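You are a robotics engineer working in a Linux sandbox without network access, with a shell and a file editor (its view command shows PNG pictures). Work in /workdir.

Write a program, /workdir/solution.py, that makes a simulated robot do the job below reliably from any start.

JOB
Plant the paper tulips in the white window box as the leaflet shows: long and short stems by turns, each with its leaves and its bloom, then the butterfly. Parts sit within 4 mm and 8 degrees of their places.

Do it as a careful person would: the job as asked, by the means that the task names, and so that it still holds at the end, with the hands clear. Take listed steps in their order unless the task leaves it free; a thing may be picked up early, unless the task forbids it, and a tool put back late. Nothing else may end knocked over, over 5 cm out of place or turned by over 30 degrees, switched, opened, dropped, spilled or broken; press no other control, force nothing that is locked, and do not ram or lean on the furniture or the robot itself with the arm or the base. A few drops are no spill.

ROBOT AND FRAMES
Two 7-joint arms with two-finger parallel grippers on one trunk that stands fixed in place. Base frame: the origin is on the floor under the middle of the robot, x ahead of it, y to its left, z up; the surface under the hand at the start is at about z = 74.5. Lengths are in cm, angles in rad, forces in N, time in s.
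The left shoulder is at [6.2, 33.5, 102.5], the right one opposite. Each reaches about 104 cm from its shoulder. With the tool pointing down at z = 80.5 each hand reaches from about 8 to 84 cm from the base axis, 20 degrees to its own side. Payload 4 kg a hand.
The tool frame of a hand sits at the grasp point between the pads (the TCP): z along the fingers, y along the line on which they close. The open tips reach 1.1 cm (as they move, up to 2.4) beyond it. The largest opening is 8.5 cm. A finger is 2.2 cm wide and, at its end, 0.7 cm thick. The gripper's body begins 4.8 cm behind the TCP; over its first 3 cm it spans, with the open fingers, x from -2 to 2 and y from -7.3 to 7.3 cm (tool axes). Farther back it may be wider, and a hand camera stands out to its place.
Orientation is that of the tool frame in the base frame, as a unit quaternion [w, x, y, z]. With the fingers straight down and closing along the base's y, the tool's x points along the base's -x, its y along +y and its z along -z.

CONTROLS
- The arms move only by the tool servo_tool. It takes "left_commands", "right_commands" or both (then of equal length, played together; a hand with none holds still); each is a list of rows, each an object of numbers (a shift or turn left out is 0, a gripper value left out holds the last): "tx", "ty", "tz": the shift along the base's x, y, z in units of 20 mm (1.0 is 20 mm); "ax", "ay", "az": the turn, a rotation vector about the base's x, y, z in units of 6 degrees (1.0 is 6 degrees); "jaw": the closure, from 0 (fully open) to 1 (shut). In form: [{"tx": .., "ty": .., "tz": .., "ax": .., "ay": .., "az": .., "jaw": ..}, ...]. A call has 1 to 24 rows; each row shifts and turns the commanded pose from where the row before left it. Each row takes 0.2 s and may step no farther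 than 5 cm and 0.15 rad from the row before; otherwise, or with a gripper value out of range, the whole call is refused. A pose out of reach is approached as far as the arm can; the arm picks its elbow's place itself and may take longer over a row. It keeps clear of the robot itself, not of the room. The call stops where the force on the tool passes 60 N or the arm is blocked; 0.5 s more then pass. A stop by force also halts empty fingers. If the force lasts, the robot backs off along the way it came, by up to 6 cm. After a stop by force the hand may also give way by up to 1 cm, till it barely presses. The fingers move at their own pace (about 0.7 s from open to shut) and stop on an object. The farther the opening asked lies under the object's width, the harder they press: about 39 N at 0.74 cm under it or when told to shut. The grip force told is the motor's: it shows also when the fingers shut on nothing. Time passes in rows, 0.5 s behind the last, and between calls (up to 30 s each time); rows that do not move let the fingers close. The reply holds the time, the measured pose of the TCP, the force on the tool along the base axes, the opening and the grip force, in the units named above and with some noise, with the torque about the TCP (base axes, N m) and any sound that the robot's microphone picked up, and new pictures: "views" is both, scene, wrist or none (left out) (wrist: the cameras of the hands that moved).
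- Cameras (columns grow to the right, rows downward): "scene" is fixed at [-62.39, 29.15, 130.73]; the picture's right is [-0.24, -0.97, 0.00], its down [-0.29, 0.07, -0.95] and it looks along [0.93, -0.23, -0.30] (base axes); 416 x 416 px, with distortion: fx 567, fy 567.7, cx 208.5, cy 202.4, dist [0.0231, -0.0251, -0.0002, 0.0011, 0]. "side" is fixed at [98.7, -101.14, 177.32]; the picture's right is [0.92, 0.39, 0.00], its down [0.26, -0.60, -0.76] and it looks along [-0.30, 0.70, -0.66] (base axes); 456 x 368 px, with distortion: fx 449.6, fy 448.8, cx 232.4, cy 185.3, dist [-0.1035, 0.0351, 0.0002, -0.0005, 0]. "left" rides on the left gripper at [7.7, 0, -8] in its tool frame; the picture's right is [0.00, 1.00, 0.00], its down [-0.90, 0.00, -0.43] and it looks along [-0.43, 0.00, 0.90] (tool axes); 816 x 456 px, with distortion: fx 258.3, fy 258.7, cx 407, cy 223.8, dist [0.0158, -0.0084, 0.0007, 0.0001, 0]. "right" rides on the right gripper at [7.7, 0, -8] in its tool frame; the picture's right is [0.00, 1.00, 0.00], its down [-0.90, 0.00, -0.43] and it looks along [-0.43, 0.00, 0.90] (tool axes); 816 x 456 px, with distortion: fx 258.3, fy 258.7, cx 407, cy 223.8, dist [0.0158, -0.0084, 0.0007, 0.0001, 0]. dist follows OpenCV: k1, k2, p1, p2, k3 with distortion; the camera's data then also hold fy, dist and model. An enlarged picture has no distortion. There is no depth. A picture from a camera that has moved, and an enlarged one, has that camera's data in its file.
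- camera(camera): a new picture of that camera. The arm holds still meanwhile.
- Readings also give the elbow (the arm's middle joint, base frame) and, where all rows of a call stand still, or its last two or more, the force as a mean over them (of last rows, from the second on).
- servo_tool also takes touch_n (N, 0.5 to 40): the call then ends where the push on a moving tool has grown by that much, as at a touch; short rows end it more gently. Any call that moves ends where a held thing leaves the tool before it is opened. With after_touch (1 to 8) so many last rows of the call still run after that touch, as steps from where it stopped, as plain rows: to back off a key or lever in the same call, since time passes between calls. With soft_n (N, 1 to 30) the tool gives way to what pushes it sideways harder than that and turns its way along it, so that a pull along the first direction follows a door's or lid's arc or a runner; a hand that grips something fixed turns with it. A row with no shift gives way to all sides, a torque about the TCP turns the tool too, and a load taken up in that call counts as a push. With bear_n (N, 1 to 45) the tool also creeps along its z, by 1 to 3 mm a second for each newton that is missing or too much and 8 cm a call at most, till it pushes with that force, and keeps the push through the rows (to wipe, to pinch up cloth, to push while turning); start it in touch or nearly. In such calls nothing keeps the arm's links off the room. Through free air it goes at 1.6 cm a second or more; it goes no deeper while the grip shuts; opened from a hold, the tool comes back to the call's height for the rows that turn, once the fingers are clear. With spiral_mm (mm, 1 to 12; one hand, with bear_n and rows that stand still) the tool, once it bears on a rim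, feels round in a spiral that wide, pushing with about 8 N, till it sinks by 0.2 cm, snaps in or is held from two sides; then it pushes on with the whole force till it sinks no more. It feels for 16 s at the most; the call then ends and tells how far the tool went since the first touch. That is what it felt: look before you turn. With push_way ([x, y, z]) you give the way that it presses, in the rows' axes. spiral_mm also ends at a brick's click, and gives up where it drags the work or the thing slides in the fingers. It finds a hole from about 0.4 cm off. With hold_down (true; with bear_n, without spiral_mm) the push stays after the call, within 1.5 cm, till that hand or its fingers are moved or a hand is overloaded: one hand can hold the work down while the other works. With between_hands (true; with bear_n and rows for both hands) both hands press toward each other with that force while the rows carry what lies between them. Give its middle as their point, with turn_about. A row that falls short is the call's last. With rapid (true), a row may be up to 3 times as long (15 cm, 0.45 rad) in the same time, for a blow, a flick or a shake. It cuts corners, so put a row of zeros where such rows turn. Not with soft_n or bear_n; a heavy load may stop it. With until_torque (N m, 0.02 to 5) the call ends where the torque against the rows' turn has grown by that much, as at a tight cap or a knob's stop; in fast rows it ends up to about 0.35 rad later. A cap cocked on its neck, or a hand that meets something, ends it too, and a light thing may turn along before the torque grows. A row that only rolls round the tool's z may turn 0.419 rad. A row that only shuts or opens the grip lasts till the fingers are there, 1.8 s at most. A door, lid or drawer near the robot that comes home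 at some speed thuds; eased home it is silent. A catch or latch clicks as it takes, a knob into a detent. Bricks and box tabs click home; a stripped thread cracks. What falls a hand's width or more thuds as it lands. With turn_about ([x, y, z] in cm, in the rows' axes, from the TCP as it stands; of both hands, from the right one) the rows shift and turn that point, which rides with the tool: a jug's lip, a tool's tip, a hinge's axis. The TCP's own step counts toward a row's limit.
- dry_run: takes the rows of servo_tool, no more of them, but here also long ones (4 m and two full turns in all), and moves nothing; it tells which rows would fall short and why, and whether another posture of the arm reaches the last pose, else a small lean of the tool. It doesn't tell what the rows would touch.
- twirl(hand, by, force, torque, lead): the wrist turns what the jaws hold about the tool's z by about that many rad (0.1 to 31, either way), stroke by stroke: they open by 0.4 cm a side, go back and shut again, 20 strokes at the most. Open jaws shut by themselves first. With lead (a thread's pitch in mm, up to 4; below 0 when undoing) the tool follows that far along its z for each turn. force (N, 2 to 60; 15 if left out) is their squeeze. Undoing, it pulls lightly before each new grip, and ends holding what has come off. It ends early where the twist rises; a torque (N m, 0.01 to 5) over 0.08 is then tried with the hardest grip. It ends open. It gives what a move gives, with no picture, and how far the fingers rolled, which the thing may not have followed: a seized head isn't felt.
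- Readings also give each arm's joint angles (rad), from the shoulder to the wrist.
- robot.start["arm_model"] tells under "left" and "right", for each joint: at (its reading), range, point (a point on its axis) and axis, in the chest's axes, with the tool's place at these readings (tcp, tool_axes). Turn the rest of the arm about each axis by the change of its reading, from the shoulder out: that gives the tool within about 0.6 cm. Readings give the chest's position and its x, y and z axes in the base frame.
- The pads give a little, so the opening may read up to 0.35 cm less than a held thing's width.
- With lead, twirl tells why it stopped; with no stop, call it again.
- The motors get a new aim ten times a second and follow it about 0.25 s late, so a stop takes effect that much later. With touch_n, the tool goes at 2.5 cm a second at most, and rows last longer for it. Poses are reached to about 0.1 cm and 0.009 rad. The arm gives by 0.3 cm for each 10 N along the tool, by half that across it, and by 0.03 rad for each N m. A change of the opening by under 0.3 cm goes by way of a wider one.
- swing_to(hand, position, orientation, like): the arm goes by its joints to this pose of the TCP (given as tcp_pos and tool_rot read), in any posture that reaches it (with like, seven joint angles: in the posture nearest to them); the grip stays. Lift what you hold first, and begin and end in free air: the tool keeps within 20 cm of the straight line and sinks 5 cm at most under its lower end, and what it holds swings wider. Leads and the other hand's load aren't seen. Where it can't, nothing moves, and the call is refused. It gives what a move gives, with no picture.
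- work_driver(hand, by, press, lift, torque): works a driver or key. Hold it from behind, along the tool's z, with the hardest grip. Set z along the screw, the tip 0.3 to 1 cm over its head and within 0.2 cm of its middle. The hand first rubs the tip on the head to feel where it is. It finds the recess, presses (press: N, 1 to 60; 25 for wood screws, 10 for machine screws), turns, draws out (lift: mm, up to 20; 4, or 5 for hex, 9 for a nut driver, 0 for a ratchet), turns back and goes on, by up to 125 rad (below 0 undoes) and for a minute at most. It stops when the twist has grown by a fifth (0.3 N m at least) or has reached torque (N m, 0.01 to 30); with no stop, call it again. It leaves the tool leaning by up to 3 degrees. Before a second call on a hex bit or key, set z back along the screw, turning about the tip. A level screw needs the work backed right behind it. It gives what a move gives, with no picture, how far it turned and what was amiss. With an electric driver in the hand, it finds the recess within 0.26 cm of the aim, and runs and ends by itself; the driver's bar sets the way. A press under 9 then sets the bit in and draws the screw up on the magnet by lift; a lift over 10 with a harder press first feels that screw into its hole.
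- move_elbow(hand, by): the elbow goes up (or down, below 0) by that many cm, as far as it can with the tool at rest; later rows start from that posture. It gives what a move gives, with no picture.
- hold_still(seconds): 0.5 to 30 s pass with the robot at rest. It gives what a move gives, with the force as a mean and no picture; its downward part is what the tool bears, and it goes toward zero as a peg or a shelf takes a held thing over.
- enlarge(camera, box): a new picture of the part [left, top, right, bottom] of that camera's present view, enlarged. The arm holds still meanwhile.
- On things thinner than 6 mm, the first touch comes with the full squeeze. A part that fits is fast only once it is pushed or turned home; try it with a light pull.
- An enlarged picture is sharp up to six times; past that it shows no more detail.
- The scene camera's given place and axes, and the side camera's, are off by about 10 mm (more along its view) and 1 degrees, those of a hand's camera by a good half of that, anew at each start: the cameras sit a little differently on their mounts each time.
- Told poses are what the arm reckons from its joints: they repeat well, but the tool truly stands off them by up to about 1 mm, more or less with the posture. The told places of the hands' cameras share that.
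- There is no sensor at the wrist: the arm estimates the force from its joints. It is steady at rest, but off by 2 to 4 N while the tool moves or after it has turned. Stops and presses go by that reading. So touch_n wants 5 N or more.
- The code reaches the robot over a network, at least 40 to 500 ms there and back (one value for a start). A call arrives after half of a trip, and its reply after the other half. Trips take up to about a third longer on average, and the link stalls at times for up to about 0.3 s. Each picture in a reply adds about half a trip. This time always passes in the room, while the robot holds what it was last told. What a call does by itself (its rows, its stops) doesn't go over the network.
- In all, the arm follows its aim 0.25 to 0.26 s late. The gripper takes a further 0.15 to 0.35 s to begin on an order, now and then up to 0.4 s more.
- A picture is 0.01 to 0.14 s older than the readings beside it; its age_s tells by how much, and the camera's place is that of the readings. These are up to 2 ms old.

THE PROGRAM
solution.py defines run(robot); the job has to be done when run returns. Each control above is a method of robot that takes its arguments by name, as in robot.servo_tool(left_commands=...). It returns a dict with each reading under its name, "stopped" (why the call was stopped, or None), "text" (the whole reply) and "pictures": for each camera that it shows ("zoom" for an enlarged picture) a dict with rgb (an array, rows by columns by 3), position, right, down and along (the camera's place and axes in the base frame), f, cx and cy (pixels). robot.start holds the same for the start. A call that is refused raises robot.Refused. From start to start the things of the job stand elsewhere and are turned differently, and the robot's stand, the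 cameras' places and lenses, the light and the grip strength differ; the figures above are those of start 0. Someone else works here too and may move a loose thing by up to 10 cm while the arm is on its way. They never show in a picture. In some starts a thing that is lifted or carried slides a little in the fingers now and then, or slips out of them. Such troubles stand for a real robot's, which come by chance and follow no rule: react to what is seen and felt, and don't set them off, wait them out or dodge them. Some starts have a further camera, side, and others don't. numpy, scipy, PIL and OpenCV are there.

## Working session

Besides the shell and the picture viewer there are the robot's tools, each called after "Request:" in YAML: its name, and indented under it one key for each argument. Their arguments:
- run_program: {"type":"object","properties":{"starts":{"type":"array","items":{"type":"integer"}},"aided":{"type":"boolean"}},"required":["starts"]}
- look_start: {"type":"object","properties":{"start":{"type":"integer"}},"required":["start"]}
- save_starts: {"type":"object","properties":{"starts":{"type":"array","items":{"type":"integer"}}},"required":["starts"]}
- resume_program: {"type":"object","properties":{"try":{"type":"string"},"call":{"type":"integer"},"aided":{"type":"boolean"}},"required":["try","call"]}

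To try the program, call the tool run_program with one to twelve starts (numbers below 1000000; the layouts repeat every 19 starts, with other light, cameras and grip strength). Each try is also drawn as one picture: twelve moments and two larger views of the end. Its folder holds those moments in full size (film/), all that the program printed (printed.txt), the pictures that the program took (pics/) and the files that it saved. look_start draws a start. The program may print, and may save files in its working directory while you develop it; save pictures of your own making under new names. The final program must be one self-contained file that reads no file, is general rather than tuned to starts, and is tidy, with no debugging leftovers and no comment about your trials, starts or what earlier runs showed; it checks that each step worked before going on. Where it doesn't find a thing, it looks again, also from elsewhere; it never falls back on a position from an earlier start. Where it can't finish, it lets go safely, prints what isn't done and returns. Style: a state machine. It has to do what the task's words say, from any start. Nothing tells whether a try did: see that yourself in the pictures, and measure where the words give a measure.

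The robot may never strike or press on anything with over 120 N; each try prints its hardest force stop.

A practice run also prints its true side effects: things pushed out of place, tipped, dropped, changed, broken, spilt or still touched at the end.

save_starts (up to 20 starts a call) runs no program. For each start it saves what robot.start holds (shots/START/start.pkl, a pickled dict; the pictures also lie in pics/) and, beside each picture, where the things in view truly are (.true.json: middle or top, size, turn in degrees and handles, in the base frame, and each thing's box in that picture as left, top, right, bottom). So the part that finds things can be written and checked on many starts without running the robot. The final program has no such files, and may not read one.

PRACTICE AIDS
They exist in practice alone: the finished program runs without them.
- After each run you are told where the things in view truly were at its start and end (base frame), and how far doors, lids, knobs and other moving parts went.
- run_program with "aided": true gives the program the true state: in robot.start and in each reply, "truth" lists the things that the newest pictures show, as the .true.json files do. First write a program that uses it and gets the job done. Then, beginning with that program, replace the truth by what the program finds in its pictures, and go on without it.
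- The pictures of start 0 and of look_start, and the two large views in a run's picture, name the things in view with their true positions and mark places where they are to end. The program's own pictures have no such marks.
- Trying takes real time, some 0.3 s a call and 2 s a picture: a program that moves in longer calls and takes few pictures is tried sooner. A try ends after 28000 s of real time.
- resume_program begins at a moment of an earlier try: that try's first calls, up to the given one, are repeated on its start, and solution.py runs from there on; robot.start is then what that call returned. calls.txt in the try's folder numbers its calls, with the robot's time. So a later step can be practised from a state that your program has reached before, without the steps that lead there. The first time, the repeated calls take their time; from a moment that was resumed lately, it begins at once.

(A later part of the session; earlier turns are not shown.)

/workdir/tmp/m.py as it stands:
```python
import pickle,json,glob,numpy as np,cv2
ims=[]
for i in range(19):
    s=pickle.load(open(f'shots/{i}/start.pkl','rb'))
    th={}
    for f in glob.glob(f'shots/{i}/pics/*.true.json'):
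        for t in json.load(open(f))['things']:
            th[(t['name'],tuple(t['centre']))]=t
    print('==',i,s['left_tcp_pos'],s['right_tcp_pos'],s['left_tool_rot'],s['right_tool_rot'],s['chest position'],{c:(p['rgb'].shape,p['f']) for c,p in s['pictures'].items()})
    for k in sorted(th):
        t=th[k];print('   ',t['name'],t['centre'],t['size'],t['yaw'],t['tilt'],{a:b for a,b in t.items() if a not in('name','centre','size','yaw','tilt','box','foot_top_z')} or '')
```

View /workdir/tmp/side.png

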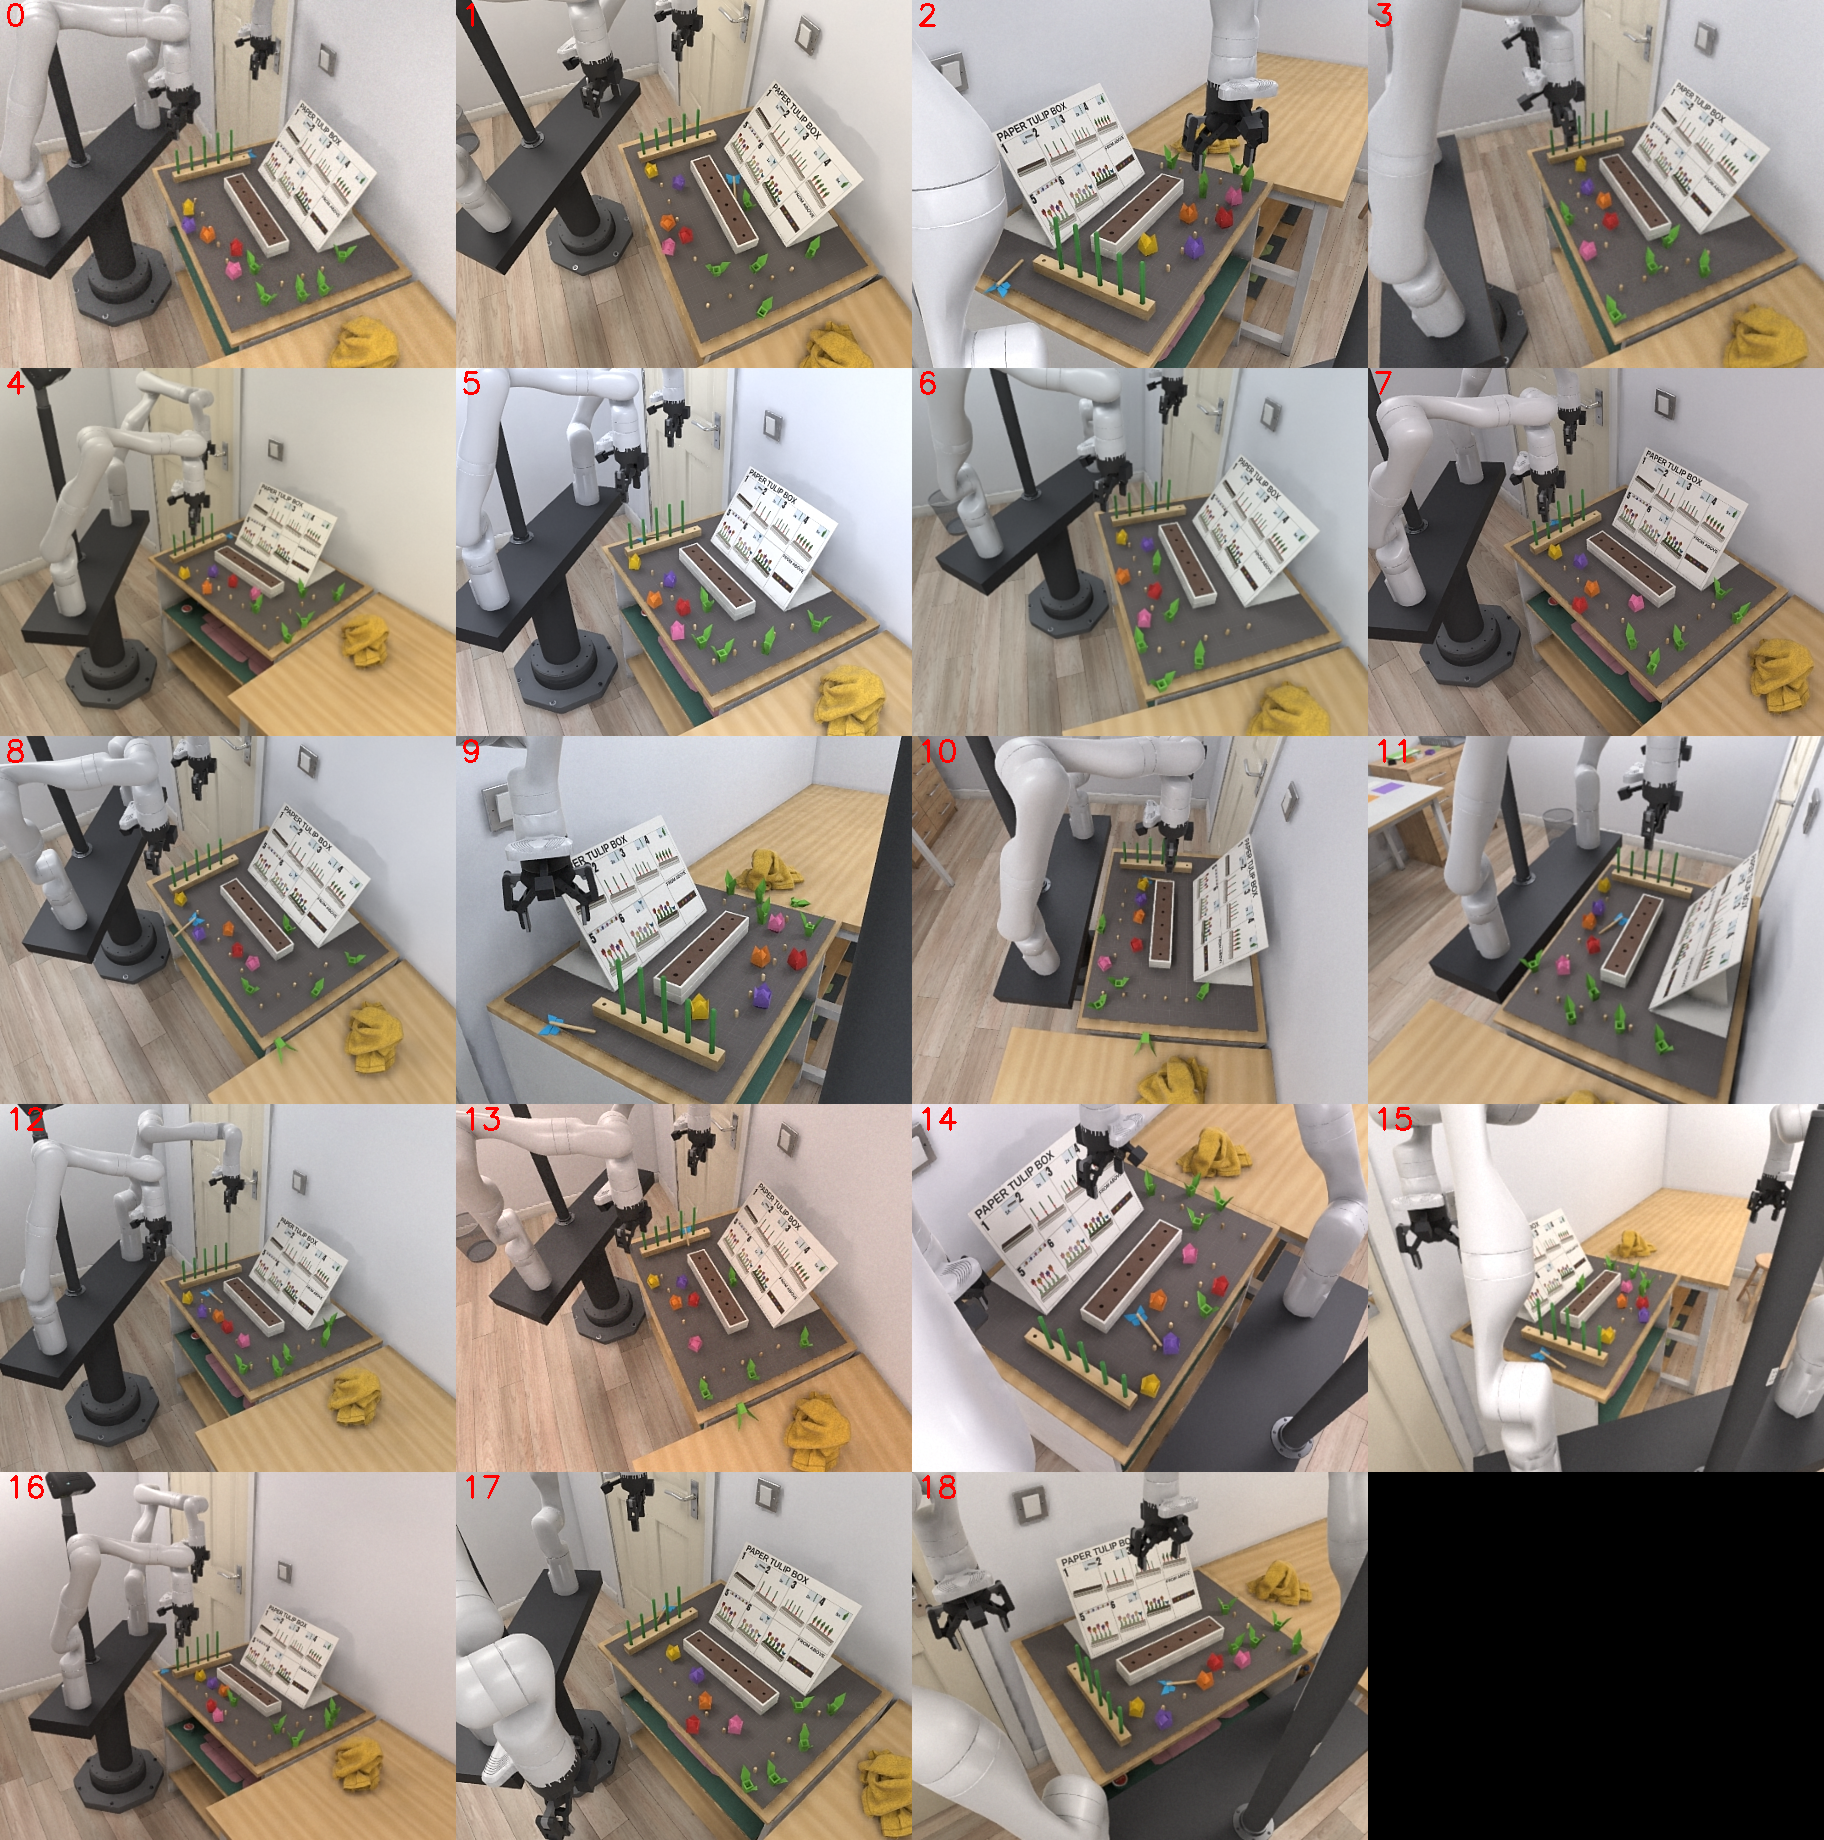

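```bash
cd /workdir; python3 tmp/m.py > tmp/all.txt; python3 - <<'E'
import re
out=[]
for l in open('/workdir/tmp/all.txt'):
    if l.startswith('=='):
        out.append('\n'+l.split('[')[0]+l.split(']')[0].split('[')[1]+' | '+l.split(']')[1][2:]+'\n')
    else:
        m=re.match(r'\s+(.*?) \[(.*?)\] \[.*?\] (\S+) (\S+)',l)
        n=m.group(1).replace('paper ','').replace(' tulip','').replace(' stem','').replace(' pair','').replace('blue ','').replace(' pick','')
        c=[float(x) for x in m.group(2).split(',')]
        out.append(f"{n}({c[0]:.0f},{c[1]:.0f}"+(f",z{c[2]}" if c[2] not in(83.4,81.9,77.9,78.9) else '')+(f",y{m.group(3)},t{m.group(4)}" if m.group(4)!='0' else '')+") ")
print(''.join(out).split('== 8')[1])
E
```

```text
 45.06, 9.17, 104.75 | 44.31, -31.45, 111.52
butterfly(48,-29,z75.7,y144.0,t79) long(46,-7) long(50,-3) long(53,0) orange(62,-29) leaf(73,-49) leaf(82,-24) leaf(86,-64,z74.5,y138.0,t107) leaf(93,-46) leaf(104,-32) pink(72,-40) purple(53,-32) red(67,-36) short(39,-14) short(43,-10) yellow(43,-19) 
== 9 51.69, 16.83, 102.03 | 31.59, -56.71, 104.95
butterfly(54,18,z75.6,y153.0,t88) long(46,0) long(50,4) long(53,7) orange(65,-27) leaf(74,-44) leaf(83,-35) leaf(93,-50,z74.5,y133.0,t106) leaf(95,-38) leaf(102,-32) pink(78,-37) purple(51,-22) red(62,-35) short(39,-7) short(43,-3) yellow(51,-8) 
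== 10 50.39, 35.76, 102.7 | 44.73, -10.96, 105.08
butterfly(41,6,z75.9,y-87.0,t85) long(38,12) long(43,12) long(48,12) orange(36,-14) leaf(23,-20) leaf(27,-47) leaf(32,-40) leaf(42,-57,z74.5,y-87.0,t108) leaf(58,-41) pink(26,-33) purple(36,-6) red(36,-26) short(28,12) short(33,12) yellow(36,1) 
== 11 40.4, 21.98, 108.92 | 45.2, -8.49, 106.99
butterfly(36,-11,z75.9,y156.0,t85) long(38,12) long(43,12) long(48,12) orange(29,-15) leaf(23,-36) leaf(40,-46) leaf(42,-38) leaf(51,-44) leaf(62,-45) pink(30,-34) purple(29,-8) red(35,-24) short(28,12) short(33,12) yellow(26,4) 
== 12 52.11, 40.12, 102.94 | 37.46, -3.79, 102.62
butterfly(53,10,z75.9,y-125.0,t85) long(46,21) long(50,25) long(53,28) orange(60,-4) leaf(75,-28) leaf(87,-26) leaf(89,-19) leaf(100,-7) leaf(100,3) pink(72,-15) purple(53,-3) red(64,-9) short(39,14) short(43,18) yellow(44,4) 
== 13 52.03, 15.99, 103.79 | 48.43, -24.66, 103.78
butterfly(51,6,z78.1,y-149.0,t90) long(46,0) long(50,4,y-44.0,t3) long(53,8,y-46.0,t3) orange(60,-25) leaf(75,-9) leaf(80,-51) leaf(91,-40) leaf(92,-52,z74.5,y-44.0,t108) leaf(103,-24) pink(71,-37) purple(58,-16) red(65,-22) short(39,-7) short(43,-3) yellow(48,-20) 
== 14 47.62, 26.23, 108.49 | 51.85, -16.32, 103.04
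butterfly(34,-4,z75.9,y69.0,t85) long(38,12) long(43,12) long(48,12) orange(35,-11) leaf(24,-15) leaf(38,-49) leaf(40,-39) leaf(48,-49) leaf(58,-43) pink(36,-27) purple(26,-3) red(24,-23) short(28,12) short(33,12) yellow(25,8) 
== 15 42.47, 46.21, 110.23 | 49.68, -51.68, 107.81
butterfly(40,24,z75.9,y126.0,t85) long(43,18) long(46,21) long(50,25) orange(60,-6) leaf(65,-16) leaf(70,-21) leaf(74,6) leaf(79,-18) leaf(88,-12) pink(69,-11) purple(49,-9) red(56,-12) short(36,11) short(39,14) yellow(43,6) 
== 16 41.96, 18.79, 111.29 | 48.16, -25.1, 102.95
butterfly(34,-2,z75.7,y-54.0,t86) long(46,0) long(50,4) long(53,7) orange(62,-18) leaf(66,-24) leaf(84,-37) leaf(91,-44) leaf(103,-31) leaf(104,-24) pink(63,-35) purple(56,-14) red(59,-29) short(39,-7) short(43,-3) yellow(49,-9) 
== 17 40.86, 21.07, 110.22 | 44.44, -60.62, 104.26
butterfly(47,19,z75.5,y162.0,t88) long(46,7) long(50,11) long(53,14) orange(64,-20) leaf(76,-44) leaf(82,-42) leaf(90,-20) leaf(90,-32) leaf(100,-20) pink(72,-27) purple(61,-11) red(61,-28) short(39,0) short(43,4) yellow(53,-2) 
== 18 43.58, 32.59, 108.66 | 44.9, -9.86, 109.36
butterfly(34,-10,z75.9,y158.0,t85) long(38,12) long(43,12) long(48,12) orange(29,-15) leaf(24,-46) leaf(33,-38) leaf(34,-50) leaf(35,-30) leaf(50,-41) pink(29,-29) purple(25,2) red(33,-22) short(28,12) short(33,12) yellow(32,5) 
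```

```bash
cd /workdir; cat > lib0.py <<'E'
import numpy as np, cv2, time, pickle
from scipy.spatial.transform import Rotation as Rot
def q2R(q): return Rot.from_quat([q[1],q[2],q[3],q[0]]).as_matrix()
def R2q(R):
    q=Rot.from_matrix(R).as_quat(); return [float(q[3]),float(q[0]),float(q[1]),float(q[2])]
def unit(v):
    v=np.asarray(v,float); return v/np.linalg.norm(v)
def tool(z,xhint):
    z=unit(z); x=np.asarray(xhint,float); x=unit(x-z*(x@z)); return np.column_stack([x,np.cross(z,x),z])
class Arm:
    def __init__(s,robot,h):
        s.r=robot;s.h=h;s.upd(robot.start)
    def upd(s,rep):
        s.rep=rep
        if s.h+'_tcp_pos' in rep:
            s.p=np.array(rep[s.h+'_tcp_pos']);s.R=q2R(rep[s.h+'_tool_rot'])
    def go(s,p=None,R=None,jaw=None,step=4.0,astep=0.14,views=None,**kw):
        p=s.p if p is None else np.asarray(p,float);R=s.R if R is None else R
        d=p-s.p;rv=Rot.from_matrix(R@s.R.T).as_rotvec()
        n=int(max(1,np.ceil(np.linalg.norm(d)/step),np.ceil(np.linalg.norm(rv)/astep)))
        row=dict(zip(('tx','ty','tz'),map(float,d/n/2)));row.update(zip(('ax','ay','az'),map(float,np.degrees(rv)/n/6)))
        if jaw is not None: row['jaw']=jaw
        while n>0:
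            k=min(n,24);n-=k
            a={s.h+'_commands':[row]*k}
            if views and n==0:a['views']=views
            rep=s.r.servo_tool(**a,**kw);s.upd(rep)
            if rep['stopped']: print('stopped',rep['stopped']);break
        return rep
E
cat lib0.py > solution.py; cat >> solution.py <<'E'
def run(robot):
    A=Arm(robot,'right')
    r=robot.enlarge(camera='side',box=[80,70,230,250]); print(r['text']); print({k:v for k,v in r['pictures']['zoom'].items() if k!='rgb'}, r['pictures']['zoom']['rgb'].shape)
    n=unit([1,1,0])
    R=tool(n*np.cos(.25)+np.array([0,0,-1])*np.sin(.25),[0,0,1])
    print(robot.dry_run(right_commands=[dict(tx=1)])['text'])
    R=tool(n*0.85+np.array([0,0,-1])*0.53,-n)
    R=tool([0.3,0.3,-0.9],-n)
    A.go([58,-14,104],R,jaw=0,views='wrist')
    print(A.rep['text'])
    A.go([66,-12,100],R,jaw=0,views='wrist')
    print(A.rep['text'])
E
```

```text
(no output)
```

Request:
run_program:
  starts: [9]
  aided: true

```text
start 9: the program ran to its end; ended at 8 s after 4 calls; force stops 0; side effects: none; picture: runs/002_start9/film.png
truly, at the start (base frame, cm): long paper stem middle [46.1, 0.2, 83.4], turned -45.0 degrees; paper leaf pair middle [74.5, -44.5, 78.9], turned 141.0 degrees; red paper tulip middle [61.8, -34.8, 77.9], turned -77.0 degrees; short paper stem middle [39.1, -6.9, 81.9], turned -45.0 degrees; paper leaf pair middle [93.4, -50.5, 74.5], turned 133.0 degrees; yellow paper tulip middle [51.2, -7.9, 77.9], turned -10.0 degrees; long paper stem middle [49.7, 3.7, 83.4], turned -45.0 degrees; paper leaf pair middle [83.4, -34.6, 78.9], turned -141.0 degrees; pink paper tulip middle [78.4, -36.7, 77.9], turned -141.0 degrees; short paper stem middle [42.6, -3.4, 81.9], turned -45.0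 degrees; paper leaf pair middle [94.6, -38.3, 78.9], turned -129.0 degrees; purple paper tulip middle [51.3, -21.6, 77.9], turned 148.0 degrees; long paper stem middle [53.2, 7.2, 83.4], turned -45.0 degrees; paper leaf pair middle [102.1, -31.7, 78.9], turned 92.0 degrees; orange paper tulip middle [64.9, -26.7, 77.9], turned 122.0 degrees; blue butterfly pick middle [54.3, 18.5, 75.6], turned 153.0 degrees
truly, at the end (base frame, cm): long paper stem middle [46.1, 0.2, 83.4], turned -45.0 degrees; paper leaf pair middle [74.5, -44.5, 78.9], turned 141.0 degrees; red paper tulip middle [61.8, -34.8, 77.9], turned -77.0 degrees; short paper stem middle [39.1, -6.9, 81.9], turned -45.0 degrees; paper leaf pair middle [93.4, -50.5, 74.5], turned 133.0 degrees; yellow paper tulip middle [51.2, -7.9, 77.9], turned -10.0 degrees; long paper stem middle [49.7, 3.7, 83.4], turned -45.0 degrees; paper leaf pair middle [83.4, -34.6, 78.9], turned -141.0 degrees; pink paper tulip middle [78.4, -36.7, 77.9], turned -141.0 degrees; short paper stem middle [42.6, -3.4, 81.9], turned -45.0 degrees; paper leaf pair middle [94.6, -38.3, 78.9], turned -129.0 degrees; purple paper tulip middle [51.3, -21.6, 77.9], turned 148.0 degrees; long paper stem middle [53.2, 7.2, 83.4], turned -45.0 degrees; paper leaf pair middle [102.1, -31.7, 78.9], turned 92.0 degrees; orange paper tulip middle [64.9, -26.7, 77.9], turned 122.0 degrees; blue butterfly pick middle [54.3, 18.5, 75.6], turned 153.0 degrees
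2.03 times; it has an f, cx and cy of its own
{'position': array([-15.62,  11.06, 139.02]), 'right': array([-0.2501, -0.9682,  0.    ]), 'down': array([-0.5048,  0.1304, -0.8533]), 'along': array([ 0.8262, -0.2134, -0.5214]), 'f': 913.5, 'cx': 388.0, 'cy': 238.9, 'age_s': 0.036} (373, 456, 3)
every row is in reach
time: 4.9
left_tcp_pos: [51.69, 16.82, 102.03]
left_tool_rot: [0.001, -0.001, 1.0, 0.0]
left_wrist_force: [0.2, 0.6, -1.4]
left_moment: [-0.18, 0.06, 0.06]
left_grip_width: 8.53
left_gripper_force: 0.1
left_joint angles: [-0.089, 0.539, -0.724, 1.356, 0.354, 1.375, 2.51]
left_elbow: [27.11, 35.6, 138.81]
right_tcp_pos: [57.97, -14.07, 104.02]
right_tool_rot: [0.203, -0.373, 0.902, 0.084]
right_wrist_force: [0.4, -1.8, -1.4]
right_moment: [0.31, -0.15, -0.2]
right_grip_width: 8.53
right_gripper_force: 0.1
right_joint angles: [-0.023, 0.361, -0.339, 1.557, -0.124, 0.857, -2.567]
right_elbow: [20.61, -33.89, 141.89]
right joints allow a turn about the tool's z of: [0.698, -6.283]
chest position: [-0.01, -0.0, 102.47]
chest axes: [[1.0, 0.0, 0.0], [0.0, 1.0, 0.0], [0.0, 0.0, 1.0]]
time: 7.2
left_tcp_pos: [51.69, 16.83, 102.03]
left_tool_rot: [0.001, -0.001, 1.0, 0.0]
left_wrist_force: [-0.6, 0.9, -1.1]
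left_moment: [-0.26, -0.07, 0.04]
left_grip_width: 8.53
left_gripper_force: 0.0
left_joint angles: [-0.089, 0.539, -0.724, 1.356, 0.354, 1.375, 2.51]
left_elbow: [27.11, 35.6, 138.81]
right_tcp_pos: [65.98, -11.85, 100.03]
right_tool_rot: [0.201, -0.373, 0.902, 0.083]
right_wrist_force: [0.6, -2.5, -2.0]
right_moment: [0.38, -0.08, -0.16]
right_grip_width: 8.53
right_gripper_force: 0.0
right_joint angles: [0.065, 0.579, -0.281, 1.332, -0.075, 0.864, -2.592]
right_elbow: [28.88, -32.09, 137.8]
right joints allow a turn about the tool's z of: [0.873, -6.283]
chest position: [-0.01, -0.0, 102.47]
chest axes: [[1.0, 0.0, 0.0], [0.0, 1.0, 0.0], [0.0, 0.0, 1.0]]
```

```bash
cd /workdir; ls -R runs/002_start9; cat runs/002_start9/calls.txt
```

```text
runs/002_start9:
calls.txt
film
film.png
pics
printed.txt
solution.py

runs/002_start9/film:
00_0s.png
01_0s.png
02_0s.png
03_7s.png
04_7s.png
05_7s.png
06_7s.png
07_7s.png
08_7s.png
09_8s.png
10_8s.png
11_8s.png

runs/002_start9/pics:
000_left.json
000_left.png
000_right.json
000_right.png
000_scene.json
000_scene.png
000_side.json
000_side.png
001_zoom.json
001_zoom.png
003_right.json
003_right.png
004_right.json
004_right.png
1 0.2 s enlarge
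2 0.7 s dry_run
3 4.9 s servo_tool
4 7.2 s servo_tool
```

View /workdir/runs/002_start9/pics/004_right.png

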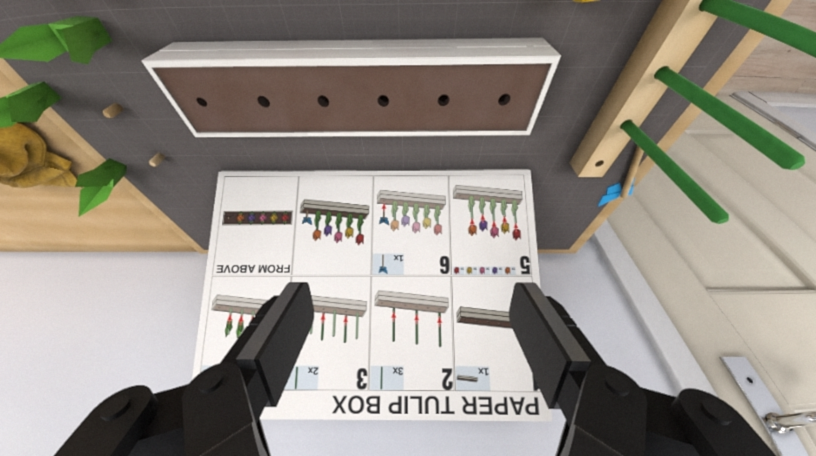

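View /workdir/runs/002_start9/pics/001_zoom.png

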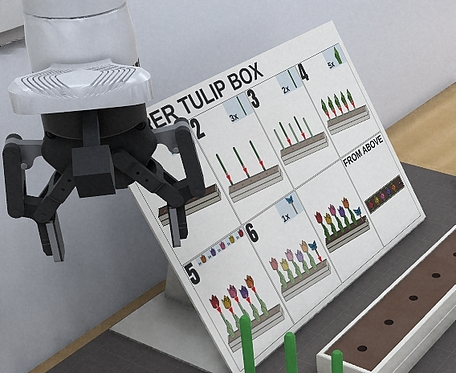

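View /workdir/runs/002_start9/film.png

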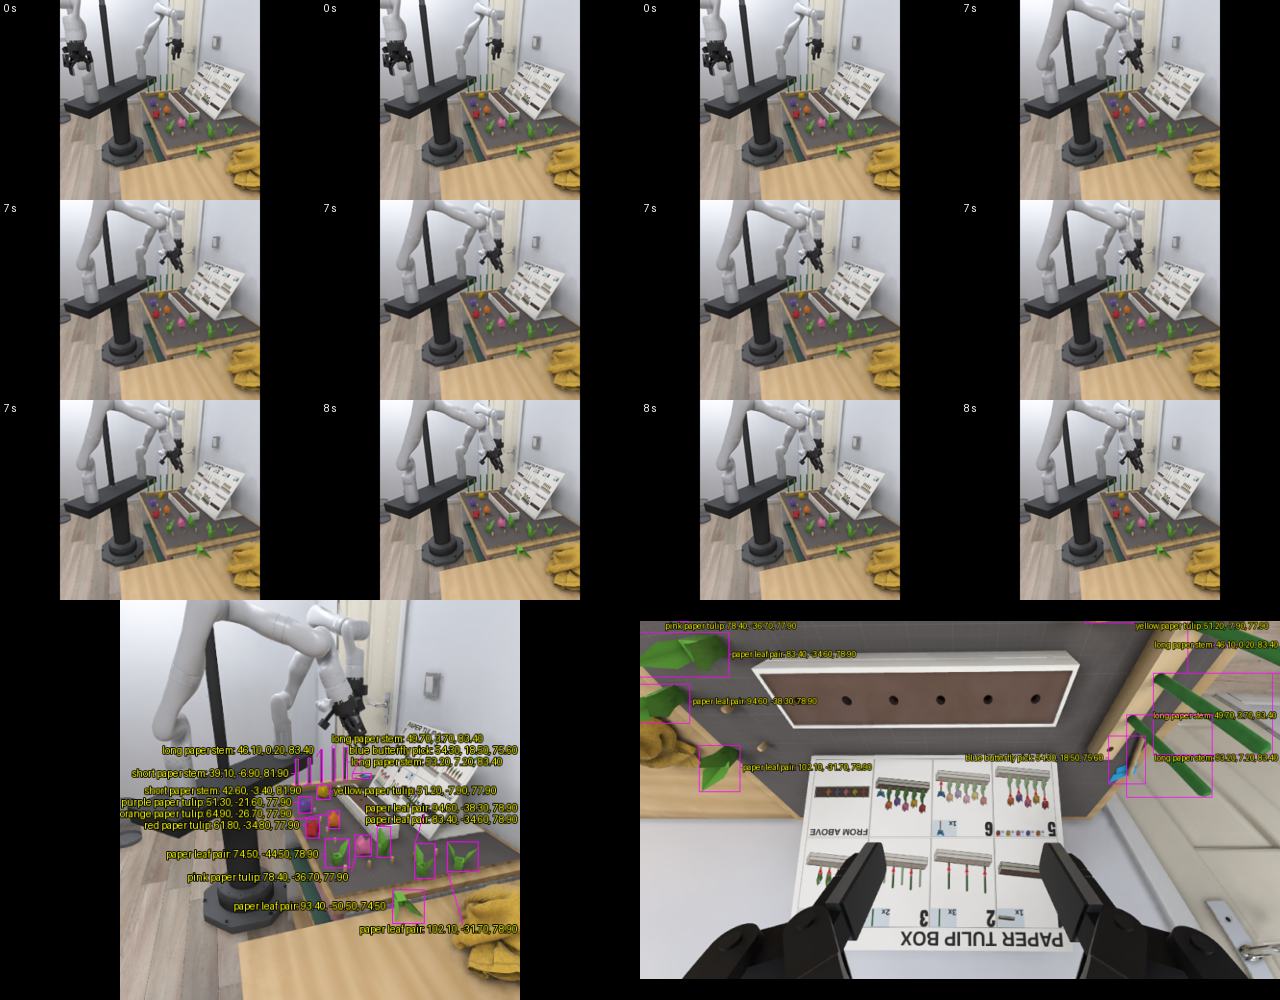

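```bash
cd /workdir; cat lib0.py > solution.py; cat >> solution.py <<'E'
def proj(c,P):
    d=np.asarray(P,float)-c['position']; return np.array([c['cx']+c['f']*(d@c['right'])/(d@c['along']),c['cy']+c['f']*(d@c['down'])/(d@c['along'])])
def zoom(robot,A,P,w):
    c=A.rep['pictures'][A.h];u,v=proj(c,P);h=w*456/816
    r=robot.enlarge(camera=A.h,box=[int(u-w/2),int(v-h/2),int(u+w/2),int(v+h/2)]);print(r['text'][:200],r['pictures']['zoom']['rgb'].shape)
def run(robot):
    A=Arm(robot,'right')
    n=unit([1,1,0])
    R=tool([0.55,0.55,-0.6],-n)
    A.go([50,-24,112],tool([0.3,0.3,-0.9],-n))
    A.go([69,-9,106],R,jaw=0,views='wrist')
    for b in ([200,0,616,300],[240,20,410,150],[400,20,570,150],[240,140,410,280],[400,140,570,280]):
        r=robot.enlarge(camera='right',box=b)
    A.go([60,-25,105],tool([0,0,-1],-n))
    A.go([80,-37,92],tool([0,0,-1],-n),views='wrist')
    for P in ([74.5,-44.5,78.9],[83.4,-34.6,78.9],[78.4,-36.7,77.9]):
        zoom(robot,A,P,200)
    A.go([72,-45,92],tool([.45,.45,-1],-n),views='wrist')
    for P in ([74.5,-44.5,78.9],[83.4,-34.6,78.9],[78.4,-36.7,77.9]):
        zoom(robot,A,P,160)
    A.go([87,-50,90],tool([.45,0,-1],[-1,0,0]),views='wrist')
    for P in ([93.4,-50.5,74.5],[94.6,-38.3,78.9]):
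        zoom(robot,A,P,160)
    A=Arm(robot,'left')
    A.go([52,22,100],views='wrist')
    zoom(robot,A,[54.3,18.5,75.6],160)
    zoom(robot,A,[53.2,7.2,90],160)
E
```

```text
(no output)
```

Request:
run_program:
  starts: [9]

```text
start 9: the program ran to its end; ended at 27 s after 22 calls; force stops 0; side effects: none; picture: runs/003_start9/film.png
truly, at the start (base frame, cm): long paper stem middle [46.1, 0.2, 83.4], turned -45.0 degrees; paper leaf pair middle [74.5, -44.5, 78.9], turned 141.0 degrees; red paper tulip middle [61.8, -34.8, 77.9], turned -77.0 degrees; short paper stem middle [39.1, -6.9, 81.9], turned -45.0 degrees; paper leaf pair middle [93.4, -50.5, 74.5], turned 133.0 degrees; yellow paper tulip middle [51.2, -7.9, 77.9], turned -10.0 degrees; long paper stem middle [49.7, 3.7, 83.4], turned -45.0 degrees; paper leaf pair middle [83.4, -34.6, 78.9], turned -141.0 degrees; pink paper tulip middle [78.4, -36.7, 77.9], turned -141.0 degrees; short paper stem middle [42.6, -3.4, 81.9], turned -45.0 degrees; paper leaf pair middle [94.6, -38.3, 78.9], turned -129.0 degrees; purple paper tulip middle [51.3, -21.6, 77.9], turned 148.0 degrees; long paper stem middle [53.2, 7.2, 83.4], turned -45.0 degrees; paper leaf pair middle [102.1, -31.7, 78.9], turned 92.0 degrees; orange paper tulip middle [64.9, -26.7, 77.9], turned 122.0 degrees; blue butterfly pick middle [54.3, 18.5, 75.6], turned 153.0 degrees
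truly, at the end (base frame, cm): long paper stem middle [46.1, 0.2, 83.4], turned -45.0 degrees; paper leaf pair middle [74.5, -44.5, 78.9], turned 141.0 degrees; red paper tulip middle [61.8, -34.8, 77.9], turned -77.0 degrees; short paper stem middle [39.1, -6.9, 81.9], turned -45.0 degrees; paper leaf pair middle [93.4, -50.5, 74.5], turned 133.0 degrees; yellow paper tulip middle [51.2, -7.9, 77.9], turned -10.0 degrees; long paper stem middle [49.7, 3.7, 83.4], turned -45.0 degrees; paper leaf pair middle [83.4, -34.6, 78.9], turned -141.0 degrees; pink paper tulip middle [78.4, -36.7, 77.9], turned -141.0 degrees; short paper stem middle [42.6, -3.4, 81.9], turned -45.0 degrees; paper leaf pair middle [94.6, -38.3, 78.9], turned -129.0 degrees; purple paper tulip middle [51.3, -21.6, 77.9], turned 148.0 degrees; long paper stem middle [53.2, 7.2, 83.4], turned -45.0 degrees; paper leaf pair middle [102.1, -31.7, 78.9], turned 92.0 degrees; orange paper tulip middle [64.9, -26.7, 77.9], turned 122.0 degrees; blue butterfly pick middle [54.3, 18.5, 75.6], turned 153.0 degrees
4.07 times; it has an f, cx and cy of its own (453, 816, 3)
4.05 times; it has an f, cx and cy of its own (453, 816, 3)
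4.05 times; it has an f, cx and cy of its own (453, 816, 3)
5.11 times; it has an f, cx and cy of its own (453, 816, 3)
5.10 times; it has an f, cx and cy of its own (453, 816, 3)
5.09 times; it has an f, cx and cy of its own (453, 816, 3)
5.04 times; it has an f, cx and cy of its own (453, 816, 3)
5.10 times; it has an f, cx and cy of its own (453, 816, 3)
5.09 times; it has an f, cx and cy of its own (453, 816, 3)
5.05 times; it has an f, cx and cy of its own (453, 816, 3)
```

```bash
cd /workdir; ls runs/003_start9/pics/*.png; cat > mont.py <<'E'
import sys,cv2,numpy as np
# usage: mont.py out cols scale [r] files
out,cols,sc=sys.argv[1],int(sys.argv[2]),float(sys.argv[3]);fs=sys.argv[4:]
rot=fs[0]=='r'
if rot: fs=fs[1:]
ims=[]
for f in fs:
    im=cv2.imread(f)
    if rot: im=im[::-1,::-1].copy()
    im=cv2.resize(im,None,fx=sc,fy=sc,interpolation=cv2.INTER_AREA if sc<1 else cv2.INTER_CUBIC)
    cv2.putText(im,f.split('/')[-1][:-4],(3,14),0,.5,(0,255,255),1);ims.append(im)
H=max(i.shape[0] for i in ims);W=max(i.shape[1] for i in ims)
rows=(len(ims)+cols-1)//cols
M=np.zeros((rows*H,cols*W,3),np.uint8)
for k,i in enumerate(ims): M[k//cols*H:k//cols*H+i.shape[0],k%cols*W:k%cols*W+i.shape[1]]=i
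cv2.imwrite(out,M)
E
cd runs/003_start9/pics; python3 ../../../mont.py /workdir/tmp/a.png 2 1 r 00[4-7]_zoom.png;  python3 ../../../mont.py /workdir/tmp/b.png 2 1 01*_zoom.png 02*_zoom.png
```

```text
runs/003_start9/pics/000_left.png
runs/003_start9/pics/000_right.png
runs/003_start9/pics/000_scene.png
runs/003_start9/pics/000_side.png
runs/003_start9/pics/002_right.png
runs/003_start9/pics/004_zoom.png
runs/003_start9/pics/005_zoom.png
runs/003_start9/pics/006_zoom.png
runs/003_start9/pics/007_zoom.png
runs/003_start9/pics/008_zoom.png
runs/003_start9/pics/010_right.png
runs/003_start9/pics/012_zoom.png
runs/003_start9/pics/013_zoom.png
runs/003_start9/pics/014_zoom.png
runs/003_start9/pics/015_right.png
runs/003_start9/pics/016_zoom.png
runs/003_start9/pics/018_zoom.png
runs/003_start9/pics/019_zoom.png
runs/003_start9/pics/020_right.png
runs/003_start9/pics/021_zoom.png
runs/003_start9/pics/022_zoom.png
runs/003_start9/pics/023_left.png
runs/003_start9/pics/025_zoom.png
runs/003_start9/pics/026_zoom.png
```

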